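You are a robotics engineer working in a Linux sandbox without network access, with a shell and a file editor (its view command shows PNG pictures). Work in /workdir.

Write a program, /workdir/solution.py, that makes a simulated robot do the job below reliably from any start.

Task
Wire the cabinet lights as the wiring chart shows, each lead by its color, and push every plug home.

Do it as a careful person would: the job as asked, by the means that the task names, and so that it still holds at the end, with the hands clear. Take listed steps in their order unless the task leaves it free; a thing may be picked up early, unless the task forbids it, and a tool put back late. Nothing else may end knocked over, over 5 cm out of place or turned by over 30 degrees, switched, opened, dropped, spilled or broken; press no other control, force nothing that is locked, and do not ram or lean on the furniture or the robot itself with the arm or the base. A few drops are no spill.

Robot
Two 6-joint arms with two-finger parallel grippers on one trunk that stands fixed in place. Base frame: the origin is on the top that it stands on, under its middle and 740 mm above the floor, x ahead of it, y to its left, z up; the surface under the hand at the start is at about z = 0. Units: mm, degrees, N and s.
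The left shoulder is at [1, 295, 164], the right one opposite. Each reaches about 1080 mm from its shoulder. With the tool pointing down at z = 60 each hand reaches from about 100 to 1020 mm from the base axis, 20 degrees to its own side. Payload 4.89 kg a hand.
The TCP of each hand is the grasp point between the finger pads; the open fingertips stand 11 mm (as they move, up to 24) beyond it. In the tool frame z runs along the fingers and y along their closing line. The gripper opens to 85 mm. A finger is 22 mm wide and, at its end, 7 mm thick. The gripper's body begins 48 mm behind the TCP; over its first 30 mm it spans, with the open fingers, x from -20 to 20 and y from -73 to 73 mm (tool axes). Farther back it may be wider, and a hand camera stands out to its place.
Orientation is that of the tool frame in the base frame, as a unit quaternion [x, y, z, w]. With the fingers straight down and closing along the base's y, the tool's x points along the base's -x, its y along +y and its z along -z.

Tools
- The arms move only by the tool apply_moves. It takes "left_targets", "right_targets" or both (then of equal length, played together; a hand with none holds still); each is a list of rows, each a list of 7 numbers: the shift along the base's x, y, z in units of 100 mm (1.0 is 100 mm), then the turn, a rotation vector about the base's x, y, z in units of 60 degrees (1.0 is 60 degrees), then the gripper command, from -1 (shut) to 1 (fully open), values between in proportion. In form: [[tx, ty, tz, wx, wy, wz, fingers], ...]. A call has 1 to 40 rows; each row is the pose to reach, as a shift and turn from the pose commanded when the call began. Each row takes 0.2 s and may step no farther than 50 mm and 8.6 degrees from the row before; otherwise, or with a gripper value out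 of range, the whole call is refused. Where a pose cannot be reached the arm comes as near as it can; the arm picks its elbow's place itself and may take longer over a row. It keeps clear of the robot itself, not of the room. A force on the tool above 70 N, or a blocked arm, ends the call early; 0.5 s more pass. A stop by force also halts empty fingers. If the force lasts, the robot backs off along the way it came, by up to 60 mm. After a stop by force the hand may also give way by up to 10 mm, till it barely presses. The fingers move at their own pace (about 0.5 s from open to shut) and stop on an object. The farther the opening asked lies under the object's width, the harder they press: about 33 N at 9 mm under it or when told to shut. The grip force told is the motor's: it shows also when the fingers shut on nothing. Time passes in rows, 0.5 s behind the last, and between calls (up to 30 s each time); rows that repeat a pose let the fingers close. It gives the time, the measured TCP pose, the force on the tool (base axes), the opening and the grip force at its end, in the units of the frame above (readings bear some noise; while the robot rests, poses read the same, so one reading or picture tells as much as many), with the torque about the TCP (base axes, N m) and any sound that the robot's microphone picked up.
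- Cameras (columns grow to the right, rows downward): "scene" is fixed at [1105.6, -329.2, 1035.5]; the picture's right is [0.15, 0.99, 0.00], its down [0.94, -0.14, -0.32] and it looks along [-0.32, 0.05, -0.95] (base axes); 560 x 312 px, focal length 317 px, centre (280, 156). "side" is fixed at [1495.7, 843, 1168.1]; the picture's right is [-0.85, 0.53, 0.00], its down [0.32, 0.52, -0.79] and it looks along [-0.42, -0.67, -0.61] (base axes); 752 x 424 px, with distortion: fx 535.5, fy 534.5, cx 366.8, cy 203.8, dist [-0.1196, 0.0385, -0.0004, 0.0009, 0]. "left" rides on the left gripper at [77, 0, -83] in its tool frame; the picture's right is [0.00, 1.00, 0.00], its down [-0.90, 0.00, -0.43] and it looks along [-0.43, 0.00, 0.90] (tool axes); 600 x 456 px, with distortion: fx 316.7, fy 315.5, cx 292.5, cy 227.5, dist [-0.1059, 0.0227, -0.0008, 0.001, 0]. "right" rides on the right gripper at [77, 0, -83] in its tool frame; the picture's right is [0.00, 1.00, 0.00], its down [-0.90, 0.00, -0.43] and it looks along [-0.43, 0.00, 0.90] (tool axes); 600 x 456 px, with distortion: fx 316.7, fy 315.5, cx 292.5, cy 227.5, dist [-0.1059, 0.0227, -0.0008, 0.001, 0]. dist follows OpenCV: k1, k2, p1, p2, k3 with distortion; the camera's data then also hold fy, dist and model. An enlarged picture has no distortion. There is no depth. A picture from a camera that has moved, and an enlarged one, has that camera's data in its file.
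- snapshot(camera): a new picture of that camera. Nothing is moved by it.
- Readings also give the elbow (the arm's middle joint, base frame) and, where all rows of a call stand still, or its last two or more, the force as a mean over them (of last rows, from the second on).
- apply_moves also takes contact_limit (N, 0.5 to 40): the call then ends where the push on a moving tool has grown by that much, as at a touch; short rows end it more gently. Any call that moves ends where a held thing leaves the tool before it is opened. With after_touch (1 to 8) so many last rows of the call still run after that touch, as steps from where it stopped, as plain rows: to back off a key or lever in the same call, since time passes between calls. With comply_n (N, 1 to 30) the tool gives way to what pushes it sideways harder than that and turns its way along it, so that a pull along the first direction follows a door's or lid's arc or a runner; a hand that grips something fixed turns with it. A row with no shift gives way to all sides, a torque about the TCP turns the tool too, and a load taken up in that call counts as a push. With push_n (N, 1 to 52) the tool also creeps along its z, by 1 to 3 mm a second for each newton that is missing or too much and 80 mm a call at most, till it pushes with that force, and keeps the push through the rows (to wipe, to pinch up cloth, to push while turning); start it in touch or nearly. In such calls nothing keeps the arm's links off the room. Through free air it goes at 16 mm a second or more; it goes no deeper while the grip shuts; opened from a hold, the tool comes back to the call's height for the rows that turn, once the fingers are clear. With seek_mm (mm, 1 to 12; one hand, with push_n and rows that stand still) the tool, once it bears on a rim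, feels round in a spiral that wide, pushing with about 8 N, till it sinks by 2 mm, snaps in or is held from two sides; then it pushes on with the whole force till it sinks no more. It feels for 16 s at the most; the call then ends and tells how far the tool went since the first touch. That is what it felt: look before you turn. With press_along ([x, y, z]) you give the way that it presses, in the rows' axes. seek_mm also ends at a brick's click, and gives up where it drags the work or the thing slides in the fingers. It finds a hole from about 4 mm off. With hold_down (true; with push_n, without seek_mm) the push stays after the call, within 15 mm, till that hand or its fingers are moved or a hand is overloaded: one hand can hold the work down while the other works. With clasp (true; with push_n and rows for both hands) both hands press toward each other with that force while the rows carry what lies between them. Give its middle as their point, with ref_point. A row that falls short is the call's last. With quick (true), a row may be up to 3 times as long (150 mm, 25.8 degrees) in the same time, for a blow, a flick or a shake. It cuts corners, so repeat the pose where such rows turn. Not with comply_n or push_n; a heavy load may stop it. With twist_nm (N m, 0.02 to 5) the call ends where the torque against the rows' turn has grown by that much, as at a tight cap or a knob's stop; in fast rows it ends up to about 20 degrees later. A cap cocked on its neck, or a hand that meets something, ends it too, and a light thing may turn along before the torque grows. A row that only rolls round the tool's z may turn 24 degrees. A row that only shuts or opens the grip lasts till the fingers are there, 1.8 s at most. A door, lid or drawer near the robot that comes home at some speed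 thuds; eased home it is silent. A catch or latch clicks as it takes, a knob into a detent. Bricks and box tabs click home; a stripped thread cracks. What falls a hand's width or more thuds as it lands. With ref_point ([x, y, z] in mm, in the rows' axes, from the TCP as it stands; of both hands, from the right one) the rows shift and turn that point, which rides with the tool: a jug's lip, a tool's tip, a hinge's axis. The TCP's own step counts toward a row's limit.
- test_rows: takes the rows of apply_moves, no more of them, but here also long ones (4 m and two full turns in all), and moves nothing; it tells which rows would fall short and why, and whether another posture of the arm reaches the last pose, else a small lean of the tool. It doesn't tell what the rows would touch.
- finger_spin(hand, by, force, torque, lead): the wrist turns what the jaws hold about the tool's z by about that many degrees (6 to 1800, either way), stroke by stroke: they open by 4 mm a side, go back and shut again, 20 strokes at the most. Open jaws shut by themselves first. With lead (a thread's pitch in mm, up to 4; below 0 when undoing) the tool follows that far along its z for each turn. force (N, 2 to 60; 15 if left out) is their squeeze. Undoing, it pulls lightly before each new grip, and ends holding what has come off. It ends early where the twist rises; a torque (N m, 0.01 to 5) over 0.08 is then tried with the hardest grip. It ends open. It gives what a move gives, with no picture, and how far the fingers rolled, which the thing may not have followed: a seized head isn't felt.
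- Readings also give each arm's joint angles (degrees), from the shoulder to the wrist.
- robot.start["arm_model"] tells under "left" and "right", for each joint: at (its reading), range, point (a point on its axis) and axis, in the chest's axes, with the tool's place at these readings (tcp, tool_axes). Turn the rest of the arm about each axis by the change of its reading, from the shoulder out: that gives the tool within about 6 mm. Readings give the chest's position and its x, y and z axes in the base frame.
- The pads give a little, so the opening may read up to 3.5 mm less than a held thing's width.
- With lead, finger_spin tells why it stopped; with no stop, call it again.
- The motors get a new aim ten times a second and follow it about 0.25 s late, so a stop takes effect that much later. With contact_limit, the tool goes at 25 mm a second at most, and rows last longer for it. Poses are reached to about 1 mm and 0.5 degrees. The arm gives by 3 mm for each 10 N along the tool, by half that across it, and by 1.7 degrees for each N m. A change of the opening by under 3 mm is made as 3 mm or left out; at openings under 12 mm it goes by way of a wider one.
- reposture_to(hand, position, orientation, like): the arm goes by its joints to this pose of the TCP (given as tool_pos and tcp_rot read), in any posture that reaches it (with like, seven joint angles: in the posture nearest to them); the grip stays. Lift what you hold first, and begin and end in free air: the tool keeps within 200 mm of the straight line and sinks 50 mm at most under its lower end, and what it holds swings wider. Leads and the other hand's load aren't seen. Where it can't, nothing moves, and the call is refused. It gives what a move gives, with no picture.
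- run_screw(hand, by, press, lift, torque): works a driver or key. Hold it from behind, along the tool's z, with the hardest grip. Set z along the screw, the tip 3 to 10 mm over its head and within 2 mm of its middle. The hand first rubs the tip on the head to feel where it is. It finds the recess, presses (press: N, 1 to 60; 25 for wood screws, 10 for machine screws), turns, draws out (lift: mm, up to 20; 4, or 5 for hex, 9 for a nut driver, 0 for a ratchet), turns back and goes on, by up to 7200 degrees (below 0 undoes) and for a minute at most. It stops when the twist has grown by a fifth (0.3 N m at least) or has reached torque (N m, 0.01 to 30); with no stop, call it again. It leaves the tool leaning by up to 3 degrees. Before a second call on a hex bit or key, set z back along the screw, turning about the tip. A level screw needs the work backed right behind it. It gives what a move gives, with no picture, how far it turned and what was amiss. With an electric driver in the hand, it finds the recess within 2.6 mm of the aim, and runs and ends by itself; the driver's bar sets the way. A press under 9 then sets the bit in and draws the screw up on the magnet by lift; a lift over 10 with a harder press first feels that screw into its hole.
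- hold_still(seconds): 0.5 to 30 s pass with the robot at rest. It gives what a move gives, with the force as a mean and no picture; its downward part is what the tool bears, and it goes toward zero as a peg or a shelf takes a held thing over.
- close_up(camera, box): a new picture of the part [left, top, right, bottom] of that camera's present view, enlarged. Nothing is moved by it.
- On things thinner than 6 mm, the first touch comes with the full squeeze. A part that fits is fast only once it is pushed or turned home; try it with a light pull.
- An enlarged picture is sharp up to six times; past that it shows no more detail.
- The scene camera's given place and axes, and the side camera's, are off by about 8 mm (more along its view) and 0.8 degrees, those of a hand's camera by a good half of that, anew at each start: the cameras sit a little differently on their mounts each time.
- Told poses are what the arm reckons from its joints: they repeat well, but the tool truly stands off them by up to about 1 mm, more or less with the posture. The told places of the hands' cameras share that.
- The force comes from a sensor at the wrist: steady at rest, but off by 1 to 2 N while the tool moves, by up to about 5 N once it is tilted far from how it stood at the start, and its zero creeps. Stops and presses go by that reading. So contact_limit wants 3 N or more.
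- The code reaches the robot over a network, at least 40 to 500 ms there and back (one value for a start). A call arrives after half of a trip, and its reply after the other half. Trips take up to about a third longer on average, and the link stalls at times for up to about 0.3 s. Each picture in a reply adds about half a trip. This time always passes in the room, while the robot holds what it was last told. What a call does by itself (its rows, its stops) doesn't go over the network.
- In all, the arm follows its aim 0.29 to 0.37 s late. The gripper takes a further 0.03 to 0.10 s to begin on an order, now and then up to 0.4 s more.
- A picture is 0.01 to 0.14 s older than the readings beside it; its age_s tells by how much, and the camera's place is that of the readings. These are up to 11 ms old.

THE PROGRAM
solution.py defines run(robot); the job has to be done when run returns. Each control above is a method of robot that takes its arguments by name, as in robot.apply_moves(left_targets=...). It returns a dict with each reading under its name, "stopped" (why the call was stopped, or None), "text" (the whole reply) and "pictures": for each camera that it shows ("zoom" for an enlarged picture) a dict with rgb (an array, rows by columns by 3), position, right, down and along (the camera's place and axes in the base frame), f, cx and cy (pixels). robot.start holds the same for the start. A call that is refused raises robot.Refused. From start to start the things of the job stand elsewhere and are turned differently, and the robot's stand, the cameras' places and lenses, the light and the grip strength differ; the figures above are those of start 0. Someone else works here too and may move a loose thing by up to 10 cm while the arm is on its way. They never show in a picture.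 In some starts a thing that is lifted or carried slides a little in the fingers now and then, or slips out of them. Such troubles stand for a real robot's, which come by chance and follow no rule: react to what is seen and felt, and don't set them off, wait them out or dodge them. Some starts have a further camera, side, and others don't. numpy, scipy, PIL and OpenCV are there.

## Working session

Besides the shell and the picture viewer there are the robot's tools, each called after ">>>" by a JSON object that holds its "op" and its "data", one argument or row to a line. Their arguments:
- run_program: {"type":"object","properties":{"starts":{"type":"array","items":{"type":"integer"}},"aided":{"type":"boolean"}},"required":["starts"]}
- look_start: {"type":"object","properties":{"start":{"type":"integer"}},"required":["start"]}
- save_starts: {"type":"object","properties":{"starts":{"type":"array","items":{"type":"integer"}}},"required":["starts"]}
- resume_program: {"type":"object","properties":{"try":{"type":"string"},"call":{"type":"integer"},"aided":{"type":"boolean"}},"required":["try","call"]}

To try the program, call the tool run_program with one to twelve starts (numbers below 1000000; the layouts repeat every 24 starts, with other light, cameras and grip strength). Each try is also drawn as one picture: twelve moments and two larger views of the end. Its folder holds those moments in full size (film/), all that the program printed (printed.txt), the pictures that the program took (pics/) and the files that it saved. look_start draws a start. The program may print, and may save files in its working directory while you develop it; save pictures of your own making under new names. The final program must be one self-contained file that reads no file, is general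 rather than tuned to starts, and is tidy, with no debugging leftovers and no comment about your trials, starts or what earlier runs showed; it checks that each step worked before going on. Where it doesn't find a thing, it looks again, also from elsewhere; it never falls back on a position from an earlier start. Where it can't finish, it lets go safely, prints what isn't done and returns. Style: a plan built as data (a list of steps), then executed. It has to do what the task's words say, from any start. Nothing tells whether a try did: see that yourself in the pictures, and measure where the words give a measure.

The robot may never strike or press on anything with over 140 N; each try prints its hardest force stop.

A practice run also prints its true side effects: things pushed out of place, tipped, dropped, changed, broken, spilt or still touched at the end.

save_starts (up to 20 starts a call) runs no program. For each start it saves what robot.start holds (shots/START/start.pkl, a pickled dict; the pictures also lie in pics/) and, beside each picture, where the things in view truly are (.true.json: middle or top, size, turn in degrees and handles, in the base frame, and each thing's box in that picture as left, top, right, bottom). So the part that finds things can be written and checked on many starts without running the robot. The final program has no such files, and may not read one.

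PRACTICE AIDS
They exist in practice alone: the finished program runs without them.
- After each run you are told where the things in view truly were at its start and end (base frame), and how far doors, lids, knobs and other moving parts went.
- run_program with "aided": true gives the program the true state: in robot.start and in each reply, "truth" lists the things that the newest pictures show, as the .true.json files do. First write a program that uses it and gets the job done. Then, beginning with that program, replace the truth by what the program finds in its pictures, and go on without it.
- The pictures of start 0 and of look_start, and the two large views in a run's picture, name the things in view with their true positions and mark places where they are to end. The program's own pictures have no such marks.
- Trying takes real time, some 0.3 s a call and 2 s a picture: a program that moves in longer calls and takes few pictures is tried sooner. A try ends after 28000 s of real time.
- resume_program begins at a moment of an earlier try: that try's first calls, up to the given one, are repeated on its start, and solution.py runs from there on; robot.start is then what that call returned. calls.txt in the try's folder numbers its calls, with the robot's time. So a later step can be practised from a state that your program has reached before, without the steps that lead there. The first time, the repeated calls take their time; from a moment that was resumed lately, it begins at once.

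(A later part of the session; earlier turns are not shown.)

```bash
cd /workdir; cat src/g_grasp.py src/h_job.py
```

```text
# ---------------------------------------------------------------- choosing a grasp

@dataclass(frozen=True)
class Grasp:
    """How the hand takes a lying plug."""

    back: float = 3.0  # where it grips, behind the body's middle; far back it takes the boot or the cord
    yaw: float = 0.0
    pitch: float = 0.0
    roll: float = 0.0
    opening: float = 24.0
    entry: float = 0.0  # it comes down so far along the plug and slides in, which brushes a cord off it
    tips: float = 2.0  # the fingertips' height over the bench

    def hand(self, along=0.0):
        """The hand in the plug's frame."""
        pitch, roll = np.radians([self.pitch, self.roll])
        corner = FINGER_HALF * abs(np.sin(pitch)) + (self.opening / 2 + 7) * abs(np.sin(roll))
        height = FINGERTIP + (self.tips - HALF + corner) / (np.cos(pitch) * np.cos(roll))
        return Frame([self.back + along, 0, 0], self.yaw, self.pitch, self.roll) @ Frame(height * UP)


def finger_points(opening):
    """Points all over both fingers and their links, in the hand's frame."""
    thickness = ((-24, 7), (-18, 7), (-14, 13), (-2, 13), (10, 14), (18, 27), (26, 32), (36, 42), (48, 55))
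    return np.array([[x, side * (opening / 2 + y), z] for z, thick in thickness for y in np.linspace(0, thick, 4)
                     for x in np.linspace(-FINGER_HALF, FINGER_HALF, 5) for side in (1, -1)])


def clearance(hand, opening, boxes):
    points = hand.world(finger_points(opening))
    return min(box.distance(points).min() for box in boxes)


def can_insert(held):
    """Whether a plug that has this frame in the hand is gripped well and can go home ahead of the fingers."""
    yaw, pitch, roll = held.angles
    device = Box(Frame([-BODY, 0, -SOCKET_Z]), [-RAIL_DEPTH, -200, 0], [0, 200, RAIL_TOP])
    firm = held.origin[2] > -FINGERTIP - 2 and abs(held.inverse().world([0, 0, -19])[0]) < 11
    return firm and abs(yaw) < 5 and abs(pitch) < 20 and abs(roll) < 4 and clearance(held.inverse(), 2 * HALF, [device]) > 1.0


class Cords:
    """The cords that a view from above shows around a lying plug."""

    def __init__(self, view, plug):
        self.x, self.y = np.mgrid[-70:101, -30:31]
        flat, top = (plug.frame.world(np.stack([self.x, self.y, 0 * self.x + z], axis=-1)) for z in (-2, HALF))
        own = np.abs(self.y) < np.where(np.abs(self.x) < BODY + 4, HALF + 2.5, HALF)
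        self.beside = (view.sample(view.other_colors(None), flat) > 0.6) & ~own
        self.across = (view.sample(view.other_colors(plug.color), top) > 0.6) & (np.abs(self.y) < HALF)

    def between(self, front, rear):
        """The area of cord that lies across the plug's line in this stretch."""
        stretch = (self.x >= front) & (self.x <= rear)
        sides = [np.sum(self.beside & stretch & (side * self.y > 0) & (side * self.y < 14)) for side in (1, -1)]
        return np.sum(self.across & stretch) + min(sides)

    def underfoot(self, front, rear, opening):
        """The area of cord that the fingers would sweep over in this stretch."""
        return np.sum(self.beside & (self.x >= front) & (self.x <= rear) & (np.abs(self.y) < opening / 2 + 10))


def choose_grasp(plug, cords, bench, tried):
    """The plainest grasp that the arm reaches, that misses all obstacles and that differs from those tried."""
    yaw = 0.0 if abs(plug.frame.yaw) <= YAW_LIMIT else 180.0
    leans = [(pitch, 0) for pitch in (0, -8, 8, -16, 16, -24, 24)] + list(product((0, -12, 12), (-10, 10)))
    options, reach = [], FINGER_HALF + 2
    for (pitch, roll), back in product(leans, (3, 6, 12, -5, 27, 38)):
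        plain = Grasp(back, yaw, pitch, roll)
        if not bench.allows(plug.frame @ plain.hand()):
            continue
        cost = 0.3 * (abs(back - 3) + abs(pitch) + abs(roll)) + (0 if can_insert(plain.hand().inverse()) else 15)
        for entry, opening in product((0, 20, -20, 30, -30, 42, -42), (24, 19)):
            front, rear = back + min(entry, 0) - reach, back + max(entry, 0) + reach
            tips = 1.0 if back > BODY else 4.5 if cords.underfoot(front, rear, opening) > 4 else 2.0
            grasp = Grasp(back, yaw, pitch, roll, opening, entry, tips)
            tangle = min(cords.between(back + entry - reach, back + entry + reach), 60)
            repeats = sum(abs(back + entry - other.back - other.entry) < 10 for other in tried)
            options.append((cost + 0.1 * abs(entry) + 0.5 * (24 - opening) + 0.5 * tangle + 12 * repeats, grasp))
    options.sort(key=lambda option: option[0])
    neighbors = [other for other in bench.loose if 10 < other.distance(plug) < 150]
    for margin, tolerance, spare_cords in ((2.5, 12, True), (0.8, np.inf, True), (0.8, np.inf, False)):
        boxes = bench.obstacles(neighbors, spare_cords)
        for cost, grasp in options:
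            if cost > options[0][0] + tolerance:
                break
            poses = [plug.frame @ grasp.hand(along) for along in {grasp.entry, grasp.entry / 2, 0}]
            if all(clearance(pose, grasp.opening, boxes) > margin for pose in poses) and all(
                    bench.allows(pose.shifted(LIFT * UP)) for pose in poses):
                return grasp
    raise Trouble("there is no way to grip the plug")


# ---------------------------------------------------------------- the plan

@dataclass(frozen=True)
class Step:
    """Push a plug of this lead home in this socket."""

    color: str
    socket: int

    def __str__(self):
        return f"{self.color} lead into {SOCKETS[self.socket]}"


def build_plan(bench):
    """The steps, ordered so that no lead crosses itself and few plugs get buried under what is wired before them."""
    steps, spots = [], []
    for color, sockets in bench.wiring.items():
        steps += [Step(color, socket) for socket in sockets]
        lying = [bench.rail.local(plug.frame.origin)[:2] for plug in bench.lead(color) or []]
        spots += lying or [(150, bench.sockets[socket]) for socket in sockets]
    goals = bench.sockets[[step.socket for step in steps]]

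    def harm(early, late):
        """What the earlier step does to the later one's plug, where it lies or where its mate drags it."""
        (u, v), goal, other_end = spots[late], goals[early], goals[early ^ 1]
        dragged = np.clip(v, goals[late ^ 1] - SLACK, goals[late ^ 1] + SLACK)
        places = [(u, v)] if dragged == v else [(u, v), (LANE, dragged)]
        buried = max(3 * ramp(-out, -130, -50) * np.exp(-((along - goal) / 32) ** 2) for out, along in places)
        if late == early ^ 1:
            return buried + 2 * ((v - goal) * np.sign(other_end - goal) < 20)
        return buried + 0.3 * ((v - goal) * (v - other_end) < 0)

    count = len(steps)
    harms = np.array([[harm(early, late) for late in range(count)] for early in range(count)])
    orders = np.array(list(permutations(range(count))))
    costs = sum(harms[orders[:, first], orders[:, second]] for first, second in combinations(range(count), 2))
    return [steps[k] for k in orders[np.argmin(costs + 0.2 * np.count_nonzero(np.diff(orders // 2), axis=1))]]


# ---------------------------------------------------------------- carrying it out

class Job:
    """Carries out steps with the right hand."""

    def __init__(self, robot):
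        self.arm = Arm(robot, "right")
        self.bench = Bench(robot, self.arm)
        self.grasp = self.held = None  # the last grasp; while it holds a plug, that plug's frame in the hand
        self.tried = []  # every grasp so far, with its plug
        self.unsure = False  # whether the sockets need looking at

    @property
    def holding(self):
        return self.held is not None and self.arm.opening > (2 * HALF - 3 if self.grasp.back < BODY else 1.0)

    def execute(self, plan):
        """Do the steps, look the work over and go back to whatever isn't done. Gives the steps left."""
        for _ in range(ROUNDS):
            for step, _ in product(plan, range(TRIES)):
                if step.socket in self.bench.seated:
                    continue
                for other in plan:
                    if self.buries(step, other):
                        self.attempt(self.lay_aside, other)
                self.attempt(self.wire, step)
                if self.unsure or "pop" in self.arm.heard:
                    self.inspect()
            home = self.inspect()
            if len(home) == len(plan):
                break
        return [step for step in plan if step.socket not in home]

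    def attempt(self, action, step, *details):
        try:
            note("=====", action.__name__, step)  #DEBUG
            action(step, *details)
        except Trouble as trouble:
            print(f"{step}: {trouble}")
            note("TROUBLE", trouble)  #DEBUG
            self.let_go(step)

    def inspect(self):
        """Look at all seated plugs, and push any that stands out once more. Gives the sockets that were found in order."""
        self.unsure, home = False, []
        self.arm.heard.clear()
        for socket, gap in self.bench.gaps().items():
            step = Step(self.bench.seated[socket], socket)
            if gap is None:
                print(f"{step}: the plug isn't in the socket")
                del self.bench.seated[socket]
            elif gap > FLUSH:
                self.attempt(self.push_again, step, gap)
            else:
                home.append(socket)
        return home

    def buries(self, step, other):
        """Whether the plug of a step, once seated, would cover the lying plug of another lead's step."""
        plug = self.bench.plug_for(other)
        if plug is None or other.color == step.color or other.socket in self.bench.seated:
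            return False
        out, aside, _ = self.bench.seat(step.socket).local(plug.frame.origin)
        return out < 70 and abs(aside) < 24

    def lay_aside(self, step):
        self.pick(*self.find(step))
        self.let_go(step)

    def wire(self, step):
        self.pick(*self.find(step))
        if not can_insert(self.held):
            raise Trouble("the plug has to be gripped anew, in a better place")
        self.carry(self.bench.seat(step.socket, READY))
        self.measure(step)
        self.push_home(step)

    def find(self, step):
        """Look at the plug for this step from close above. Gives the plug and the view."""
        bench = self.bench
        for _ in range(4):
            bench.scan([step.color])
            plug = bench.plug_for(step) or next((plug for plug in bench.loose if plug.color == step.color), None)
            if plug is None:
                break
            above = bench.rail.inverse() @ plug.frame
            yaw = above.yaw if abs(above.yaw) <= YAW_LIMIT else wrap(above.yaw + 180)
            place = Frame(above.origin, yaw).world([-35, 0, 210])
            view = bench.look([max(place[0], min(above.origin[0], 10)), *place[1:]], yaw)
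            for seen in bench.note_plugs(view):
                if seen.color == step.color and seen.distance(plug) < 25:
                    return seen, view
            bench.forget(plug)
        raise Trouble("the plug isn't found")

    def pick(self, plug, view):
        arm, cords = self.arm, Cords(view, plug)
        tried = [grasp for other, grasp in self.tried if other.color == plug.color and other.distance(plug) < 15]
        self.grasp = grasp = choose_grasp(plug, cords, self.bench, tried)
        note(grasp, "plug", self.bench.rail.local(plug.frame.origin), plug.frame.yaw)  #DEBUG
        self.tried.append((plug, grasp))
        entry, pose = plug.frame @ grasp.hand(grasp.entry), plug.frame @ grasp.hand()
        if not arm.travel(entry.shifted(LIFT * UP), opening=grasp.opening):
            raise Trouble("the hand didn't get over the plug")
        if not arm.move(entry, contact_limit=5):
            landed = arm.pose.origin[2] - entry.origin[2]
            if landed > 3.0:
                raise Trouble("the fingers met something on the way down")
            entry, pose = (frame.shifted((max(landed, 0) + 0.7) * UP) for frame in (entry, pose))
            arm.move(entry)
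        if grasp.entry and not arm.move(pose, contact_limit=5):
            raise Trouble("the fingers met something beside the plug")
        self.shut(pose.inverse() @ plug.frame)
        self.bench.forget(plug)
        if grasp.back > BODY or cords.between(-BODY - PIN - 3, grasp.back + max(grasp.entry, 0) + FINGER_HALF) > 10:
            self.tow(self.bench.within_reach(pose.shifted(plug.frame.axes @ [30, 0, 2])))

    def shut(self, held):
        """Shut the fingers on a plug that has this frame in the hand."""
        self.arm.grip(0)
        low, high = (2 * HALF - 1.6, 2 * HALF + 1.3) if self.grasp.back < BODY else (1.0, 10.0)
        if not low < self.arm.opening < high:
            raise Trouble(f"the fingers shut to {self.arm.opening:.1f} mm")
        self.held = held

    def tow(self, *poses):
        """Move with the plug in the hand, heedful of its cord."""
        arrived = self.arm.travel(*poses, contact_limit=7)
        if not self.holding:
            raise Trouble("the plug slipped out")
        if not arrived:
            raise Trouble("the lead is caught")

    def carry(self, goal):
        """Bring the held plug to a frame, on a lane in front of the rail."""
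        rail, hand, now = self.bench.rail, self.held.inverse(), self.arm.aim @ self.held
        start, end, out = rail.inverse() @ now, rail.inverse() @ goal, self.bench.overhang(now)
        (u, v, z), (goal_u, goal_v, _) = start.origin + [out, 0, 0], end.origin
        path = [Frame([u, v, z + 2], rotation=start.rotation)] if out else []
        path.append(Frame([u, v, CARRY_Z], rotation=start.rotation))
        if u < LANE:
            path.append(Frame([LANE, v, CARRY_Z], rotation=start.rotation))
        path.append(Frame([max(goal_u, LANE), goal_v, CARRY_Z], rotation=end.rotation))
        self.tow(*[self.bench.within_reach(rail @ frame @ hand) for frame in path], goal @ hand)

    def measure(self, step):
        """See how the plug sits in the fingers."""
        hand, held = self.arm.pose, self.held
        view = self.bench.picture(IN_HAND_BOX)
        pads = [Box(hand, [-FINGER_HALF, min(ys), -FINGERTIP], [FINGER_HALF, max(ys), 20])
                for ys in ((HALF - 0.7, 22), (0.7 - HALF, -22))]
        boxes = pads + self.bench.fixtures()
        level = fit_plug(view, step.color, lambda x: hand @ held @ Frame([*x, 0]), [0, 0], boxes)
        slid = fit_plug(view, step.color, lambda x: level.frame @ Frame(x[:3], pitch=3 * x[3]), [0, 0, 0.1, 0.1], boxes)
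        plug = slid if slid.match > level.match + 0.025 else level
        measured = hand.inverse() @ plug.frame
        note_held(self, view, hand, held, plug, level, slid)  #DEBUG
        if plug.match < 0.7 or not can_insert(measured):
            raise Trouble("the plug has shifted in the fingers")
        self.held = measured

    def hand_at(self, step, out):
        return self.bench.seat(step.socket, out) @ self.held.inverse()

    def gap(self, step):
        """How far the held plug stands out from home."""
        return self.bench.seat(step.socket).local(self.arm.pose.world(self.held.origin))[0]

    def push_home(self, step):
        """Lead the pin into the socket, feeling for the hole if it meets the rim, and seat the plug."""
        arm = self.arm
        arm.heard.discard("snap")
        arm.move(self.hand_at(step, PIN + 5), self.hand_at(step, 3.5), contact_limit=28)
        if self.holding and self.gap(step) > PIN - 2.2:
            note("seek", self.gap(step))  #DEBUG
            arm.move(self.hand_at(step, self.gap(step)))
            arm.move(rest=2, push_n=10, seek_mm=6, press_along=(-self.bench.rail.axes[:, 0]).tolist())
            arm.aim = arm.pose
            if self.gap(step) > PIN - 2.2:
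                raise Trouble("the pin didn't find the socket")
            self.held = arm.pose.inverse() @ self.bench.seat(step.socket, self.gap(step))
        self.press(step)

    def press(self, step):
        """Push the plug, whose pin is in its socket, until it snaps home; then leave it."""
        for depth in (6, 9):
            if self.holding:
                self.arm.move(self.hand_at(step, -depth), contact_limit=35)
            note("pressed", depth, round(self.gap(step), 2), self.arm.heard)  #DEBUG
            if "snap" in self.arm.heard:
                break
        snapped = "snap" in self.arm.heard
        if self.holding and self.gap(step) > (3.0 if snapped else 1.2):
            raise Trouble("the plug didn't go home")
        self.bench.seated[step.socket] = step.color
        self.unsure = not (snapped and self.holding)
        self.arm.move(self.hand_at(step, self.gap(step) - 0.5))
        self.release()

    def push_again(self, step, gap):
        """Grip a plug that stands out of its socket and seat it."""
        self.grasp = Grasp(back=4, opening=22)
        pose = self.bench.seat(step.socket, gap) @ self.grasp.hand()
        self.arm.travel(pose.shifted(40 * UP), opening=self.grasp.opening)
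        if not self.arm.move(pose, contact_limit=5):
            raise Trouble("the fingers met something on the way down")
        del self.bench.seated[step.socket]
        self.shut(self.grasp.hand().inverse())
        self.arm.heard.discard("snap")
        self.press(step)

    def release(self):
        """Open the fingers a little, if they are shut, and rise clear of everything."""
        if self.arm.aim_opening < 2 * HALF:
            self.arm.grip(22)
        self.held = None
        pose = self.arm.pose
        up = pose.shifted(max(CLEAR_Z - pose.origin[2], 0) * UP)
        self.arm.travel(pose.shifted(min(25, up.origin[2] - pose.origin[2]) * UP), self.bench.within_reach(up))

    def let_go(self, step):
        """Lay a held plug down where it is easy to take again, and take the hand away."""
        if self.holding:
            if self.gap(step) < READY - 3 and self.arm.pose.world(self.held.origin)[2] > SOCKET_Z - 10:
                self.arm.move(self.arm.pose.shifted(self.bench.rail.axes[:, 0] * READY), contact_limit=20)
            try:
                self.carry(self.free_spot(step).shifted(12 * UP))
            except Trouble as trouble:
                print(f"{step}: {trouble}")
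        if self.holding:
            down = self.grasp.hand().origin[2] + HALF + 0.5 - self.arm.aim.origin[2]
            self.arm.move(self.arm.aim.shifted(down * UP), contact_limit=4)
            self.bench.loose.append(Plug(step.color, self.arm.pose @ self.held, 0.9))
        self.release()

    def free_spot(self, step):
        """A frame on the bench for the held plug: in easy reach, clear of other plugs, pin toward the rail."""
        bench, hand = self.bench, self.grasp.hand()
        now = bench.rail.inverse() @ self.arm.pose @ self.held
        heading = np.sign(now.yaw) * (185 - YAW_LIMIT) if self.grasp.yaw else 0.0
        taken = [plug.frame.world([x, 0, 0]) for plug in bench.loose for x in (-20, 0, 30, 60)]
        taken += [bench.seat(socket, out).origin for socket in range(len(SOCKETS)) for out in (0, 30, 60, 90)
                  if socket != step.socket and (out < 90 or socket in bench.seated)]
        spots = [bench.rail @ Frame([u, v, HALF], heading) for u in (65, 90, 115) for v in now.origin[1] + np.arange(-120, 121, 15)
                 if bench.sockets[0] < v < bench.sockets[-1] + 100]

        def cost(spot):
            room = min([np.linalg.norm((spot.origin - point)[:2]) for point in taken] + [55])
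            ways = np.linalg.norm(spot.origin - [bench.rail.world(now.origin), bench.seat(step.socket).origin], axis=1)
            return 0.1 * ways.sum() - room

        for spot in sorted(spots, key=cost):
            if bench.allows((spot @ hand).shifted(LIFT * UP)) and bench.allows((spot @ Grasp().hand()).shifted(LIFT * UP)):
                return spot
        raise Trouble("there is no free spot for the plug")


def clear_the_way(robot, arm):
    """Raise both hands over all that stands on the bench, and draw the left one back to its own side."""
    left = Arm(robot, "left")
    parked = Frame((left.shoulder + [340, -160, 0]) * [1, 1, 0] + (SAFE_Z + 60) * UP)
    left.travel(left.aim.shifted(max(parked.origin[2] - left.aim.origin[2], 0) * UP), parked)
    arm.travel(arm.aim.shifted(max(SAFE_Z - arm.aim.origin[2], 0) * UP))


def run(robot):
    begin(robot)  #DEBUG
    job = Job(robot)
    try:
        clear_the_way(robot, job.arm)
        job.bench.survey()
        job.bench.scan(COLORS)
        plan = build_plan(job.bench)
        print("Plan:", "; ".join(map(str, plan)))
        left = job.execute(plan)
        print("Not done: " + "; ".join(map(str, left)) if left else "All plugs are home.")
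    except (Trouble, robot.Refused) as trouble:
        print(f"The wiring isn't finished: {trouble}")
        if job.held is not None:
            job.release()
    finish(job)  #DEBUG
```

```bash
cd /workdir; cat dev/dbg.py; cat dev/faults.py; cat dev/t9.py; cat dev/degrade.py; cat dev/replay.py; ls runs dev keep
```

```text
# DEBUG helpers
import pickle, time
LOG = {"truth": [], "n": 0}
np.set_printoptions(suppress=True, precision=2, linewidth=200)


def note(*args):
    with open("log.txt", "a") as f:
        print(*args, file=f)


def begin(robot):
    for name in ("snapshot", "close_up", "apply_moves"):
        def wrapped(_f=getattr(robot, name), _name=name, **kw):
            r = _f(**kw)
            LOG["n"] += 1
            if _name != "apply_moves":
                LOG["truth"] = r.get("truth") or []
                note("  picture call", LOG["n"], _name)
            return r
        setattr(robot, name, wrapped)


def log_move(a, goal, options):
    r = a.reply
    note("  #%d t" % LOG["n"], r["time_s"], a.side[0], "pos", a.pose.origin, a.pose.angles.round(1), "err", (a.pose.origin - goal.origin).round(1), "F", a.reading("contact_force"), "open", a.opening,
         "j4", a.reading("joint angles")[3], {k: v for k, v in options.items() if k != "press_along"} or "", " ".join(line for line in r["text"].splitlines() if line.startswith("heard")), ("STOP " + r["stopped"][:110]) if r["stopped"] else "")


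def true_plug(color, frame):
    return min([t for t in LOG["truth"] if t["name"] == color + " plug"], key=lambda t: np.linalg.norm(frame.origin - t["centre"]), default=None)


def note_plugs(bench, found):
    out = []
    for p in found:
        t = true_plug(p.color, p.frame)
        e = "" if t is None else " e%s/%.0f" % (p.frame.local(t["centre"]).round(1), wrap(t["yaw"] - 90 - p.frame.yaw))
        out.append("%s%s/%.0f m%.2f%s" % (p.color[0], bench.rail.local(p.frame.origin)[:2].round(), p.frame.yaw, p.match, e))
    note("  plugs:", " | ".join(out))


def note_held(job, view, hand, held, plug, level, slid):
    t = true_plug(plug.color, plug.frame)
    d = (hand @ held).inverse() @ plug.frame
    note("  held: nominal", held.origin, "shift", d.origin, "pitch %.1f match %.3f/%.3f" % (d.angles[1], level.match, slid.match), "true", "" if t is None else (hand @ held).local(t["centre"]))
    pickle.dump((view.rgb.astype(np.uint8), {k: v for k, v in view.__dict__.items() if k not in ("rgb", "grey", "colors")}, hand.origin, hand.rotation.as_quat(), held.origin, held.rotation.as_quat(), plug.color, t, job.bench.palette.__dict__),
                open("held_%03d.pkl" % LOG["n"], "wb"))
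    pix = np.mgrid[0:view.size[0], 0:view.size[1]].reshape(2, -1).T
    drawn = outline(view, plug.frame, pix, 1.0).reshape(view.size).T
    im = np.hstack([view.rgb, np.repeat(view.colors[plug.color][..., None] * 255, 3, 2)]).astype(np.uint8).copy()
    cs, _ = cv2.findContours((drawn > 0.5).astype(np.uint8), cv2.RETR_LIST, cv2.CHAIN_APPROX_NONE)
    cv2.drawContours(im, cs, -1, (255, 0, 255), 1)
    cv2.drawContours(im, cs, -1, (255, 0, 255), 1, offset=(int(view.size[0]), 0))
    cv2.imwrite("held_%03d.jpg" % LOG["n"], im[:, :, ::-1])


def finish(job):
    note("end", job.arm.reply["time_s"])
    print("time", job.arm.reply["time_s"], "calls", LOG["n"])

# TEST ONLY: exercises the recovery code
COUNT = {"carry": 0, "pick": 0, "push": 0}
_carry, _pick, _push = Job.carry, Job.pick, Job.push_home


def _drop(job):
    job.arm.grip(26)
    job.arm.move(rest=2)
    job.arm.grip(0)


def carry(self, goal):
    if goal.origin[2] > 30:
        COUNT["carry"] += 1
        n = COUNT["carry"]
        if n in (1, 5, 8, 11):
            note("FAULT drop in carry", n)
            now = self.arm.aim @ self.held
            mid = (now.origin + goal.origin) / 2
            u, v, _ = self.bench.rail.local(mid)
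            yaw = {1: 0, 5: 135, 8: -135, 11: 90}[n]
            _carry(self, self.bench.rail @ Frame([max(u, 75), v, 58], yaw))
            _drop(self)
    _carry(self, goal)


def pick(self, plug, view):
    COUNT["pick"] += 1
    shift = {3: [0, 13, 0], 9: [45, 30, 0], 14: [-24, 3, 0]}.get(COUNT["pick"])
    if shift:
        note("FAULT wrong place", shift)
        plug.frame = plug.frame @ Frame(shift)
    _pick(self, plug, view)


def push_home(self, step):
    COUNT["push"] += 1
    if COUNT["push"] in (3, 6):
        note("FAULT drop before the push")
        self.arm.move(self.hand_at(step, 12))
        _drop(self)
    _push(self, step)


Job.carry, Job.pick, Job.push_home = carry, pick, push_home
from degrade import *
class Arm: pass
def survey(P,name,rail0):
    n=norm_of(P); V=[S.View(degrade(p,name,n),np.zeros(6)) for p in P[:6]]
    b=S.Bench(None,None); out=''
    score,b.rail=S.match_labels(V[0],S.Frame(rail0.origin+[40,-50,0]),(100,120),np.arange(-4,5,2)); out+='rail %.2f '%score
    try:
        b.calibrate(V[:3]); b.palette=S.Palette(V[0],b.rail)
        r=S.read_chart(b.palette.paint(V[1]),b.rail)
        out+='by %.2f chart '%b.palette.bench_yellow+('NONE' if r is None else ('ok' if r[0]=={'red':[0,1],'yellow':[2,6],'blue':[3,5],'green':[4,7]} else 'WRONG')+' %s %.1f'%(r[1].origin[:2].round(),r[1].yaw))
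        for v in V[3:]: v.remount(b.mount)
        b.calibrate(V); holes=[S.find_holes(v,b.rail) for v in V[3:]]; so=S.group_holes(V[3:],holes,b.rail)
        out+=' holes %s'%[len(h) for h in holes]
        if len(so)==8:
            so=b.calibrate(V,so,list(zip(V[3:],holes))); out+=' rail %s sock %s'%(b.rail.origin[:2],(b.rail.origin[1]+so[[0,3,7]]))
        else: out+=' SOCKETS %d'%len(so)
    except S.Trouble as t: out+=' TROUBLE %s'%t
    return out
if __name__=='__main__':
  for run in sys.argv[2:]:
    P=pictures(run); m,rail,_=calib(run); print(run)
    for name in (DEG if sys.argv[1]=='all' else sys.argv[1].split(',')): print('  %-10s'%name,survey(P,name,rail),flush=True)
from replay import *
DEG={'none':((1,1,1),0,0),'orange':((1.5,.8,.47),0,0),'x1.45':((1.45,)*3,0,0),'x1.75':((1.75,)*3,0,0),'blue':((.9,1,1.35),0,0),'blue2':((.55,.9,1.6),0,0),
 'green':((.8,1.25,.85),0,0),'magenta':((1.25,.8,1.3),0,0),'yellow':((1.2,1.2,.6),0,0),'dark':((.55,)*3,0,2.5),'blur':((1,1,1),1.4,1),'blurx1.45':((1.45,)*3,1.1,1),'noise':((1,1,1),0,7)}
def degrade(p,name,norm=1.0):
    g,b,n=DEG[name]; im=p['rgb'].astype(np.float32)
    if name!='none': im=im*norm
    if b: im=cv2.GaussianBlur(im,(0,0),b)
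    im=(im+22)*np.array(g,np.float32)-22
    if n: im=im+np.random.default_rng(0).normal(0,n,im.shape)
    return dict(p,rgb=np.clip(im,0,255).round().astype(np.uint8))
def norm_of(P):
    return 138/np.median(P[0]['rgb'][150:250,:,1])
import json,glob,re,cv2,numpy as np,sys
sys.path.insert(0,'/workdir/dev')
import S
np.set_printoptions(suppress=True,precision=2,linewidth=190)
def pictures(run):
    out=[]
    for f in sorted(glob.glob(f'/workdir/runs/{run}/pics/*.png')):
        if '/000_' in f: continue
        d=json.load(open(f[:-4]+'.json')); d['rgb']=cv2.imread(f)[:,:,::-1].copy(); d['zoom']='zoom' in f; d['file']=f; out.append(d)
    return out
def calib(run):
    line=[l for l in open(f'/workdir/runs/{run}/log.txt') if l.startswith('adjusted')][-1]
    g=re.findall(r'\[([^\]]*)\]',line); f=lambda s:np.array(s.split(),float)
    yaw=float(re.search(r'\] (-?[\d.]+) \[[^\]]*\] [\d.]+ \d+$',line.strip()).group(1))
    return f(g[0]),S.Frame(f(g[1]),yaw),f(g[2])
dev:
S.py
base.py
cal.pkl
cam.py
casts.py
dbg.py
degrade.py
e1.py
e2.py
e3.py
e4.py
faults.py
g1.py
g2.py
g3.py
g4.py
m1.png
m2.png
mont.py
moved.py
o1.txt
o2.txt
replay.py
s1.py
t.png
t1.py
t10.py
t2.png
t2.py
t3.py
t4.py
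t5.py
t6.py
t7.py
t8.py
t9.py
tile.py
truthlib.py
x0.pkl

keep:
v011.py
v014.py

runs:
003_start0
004_start0
005_start0
006_start0
007_start0
008_start13
008_start15
008_start22
008_start4
008_start6
008_start9
009_start0
010_start0
011_start10
011_start15
011_start2
011_start22
011_start23
011_start4
011_start6
011_start9
012_start25
012_start27
012_start29
012_start31
012_start32
012_start46
013_start35
013_start46
014_start36
014_start37
014_start38
014_start40
014_start41
014_start42
014_start43
014_start44
014_start45
015_start51
015_start53
015_start71
```

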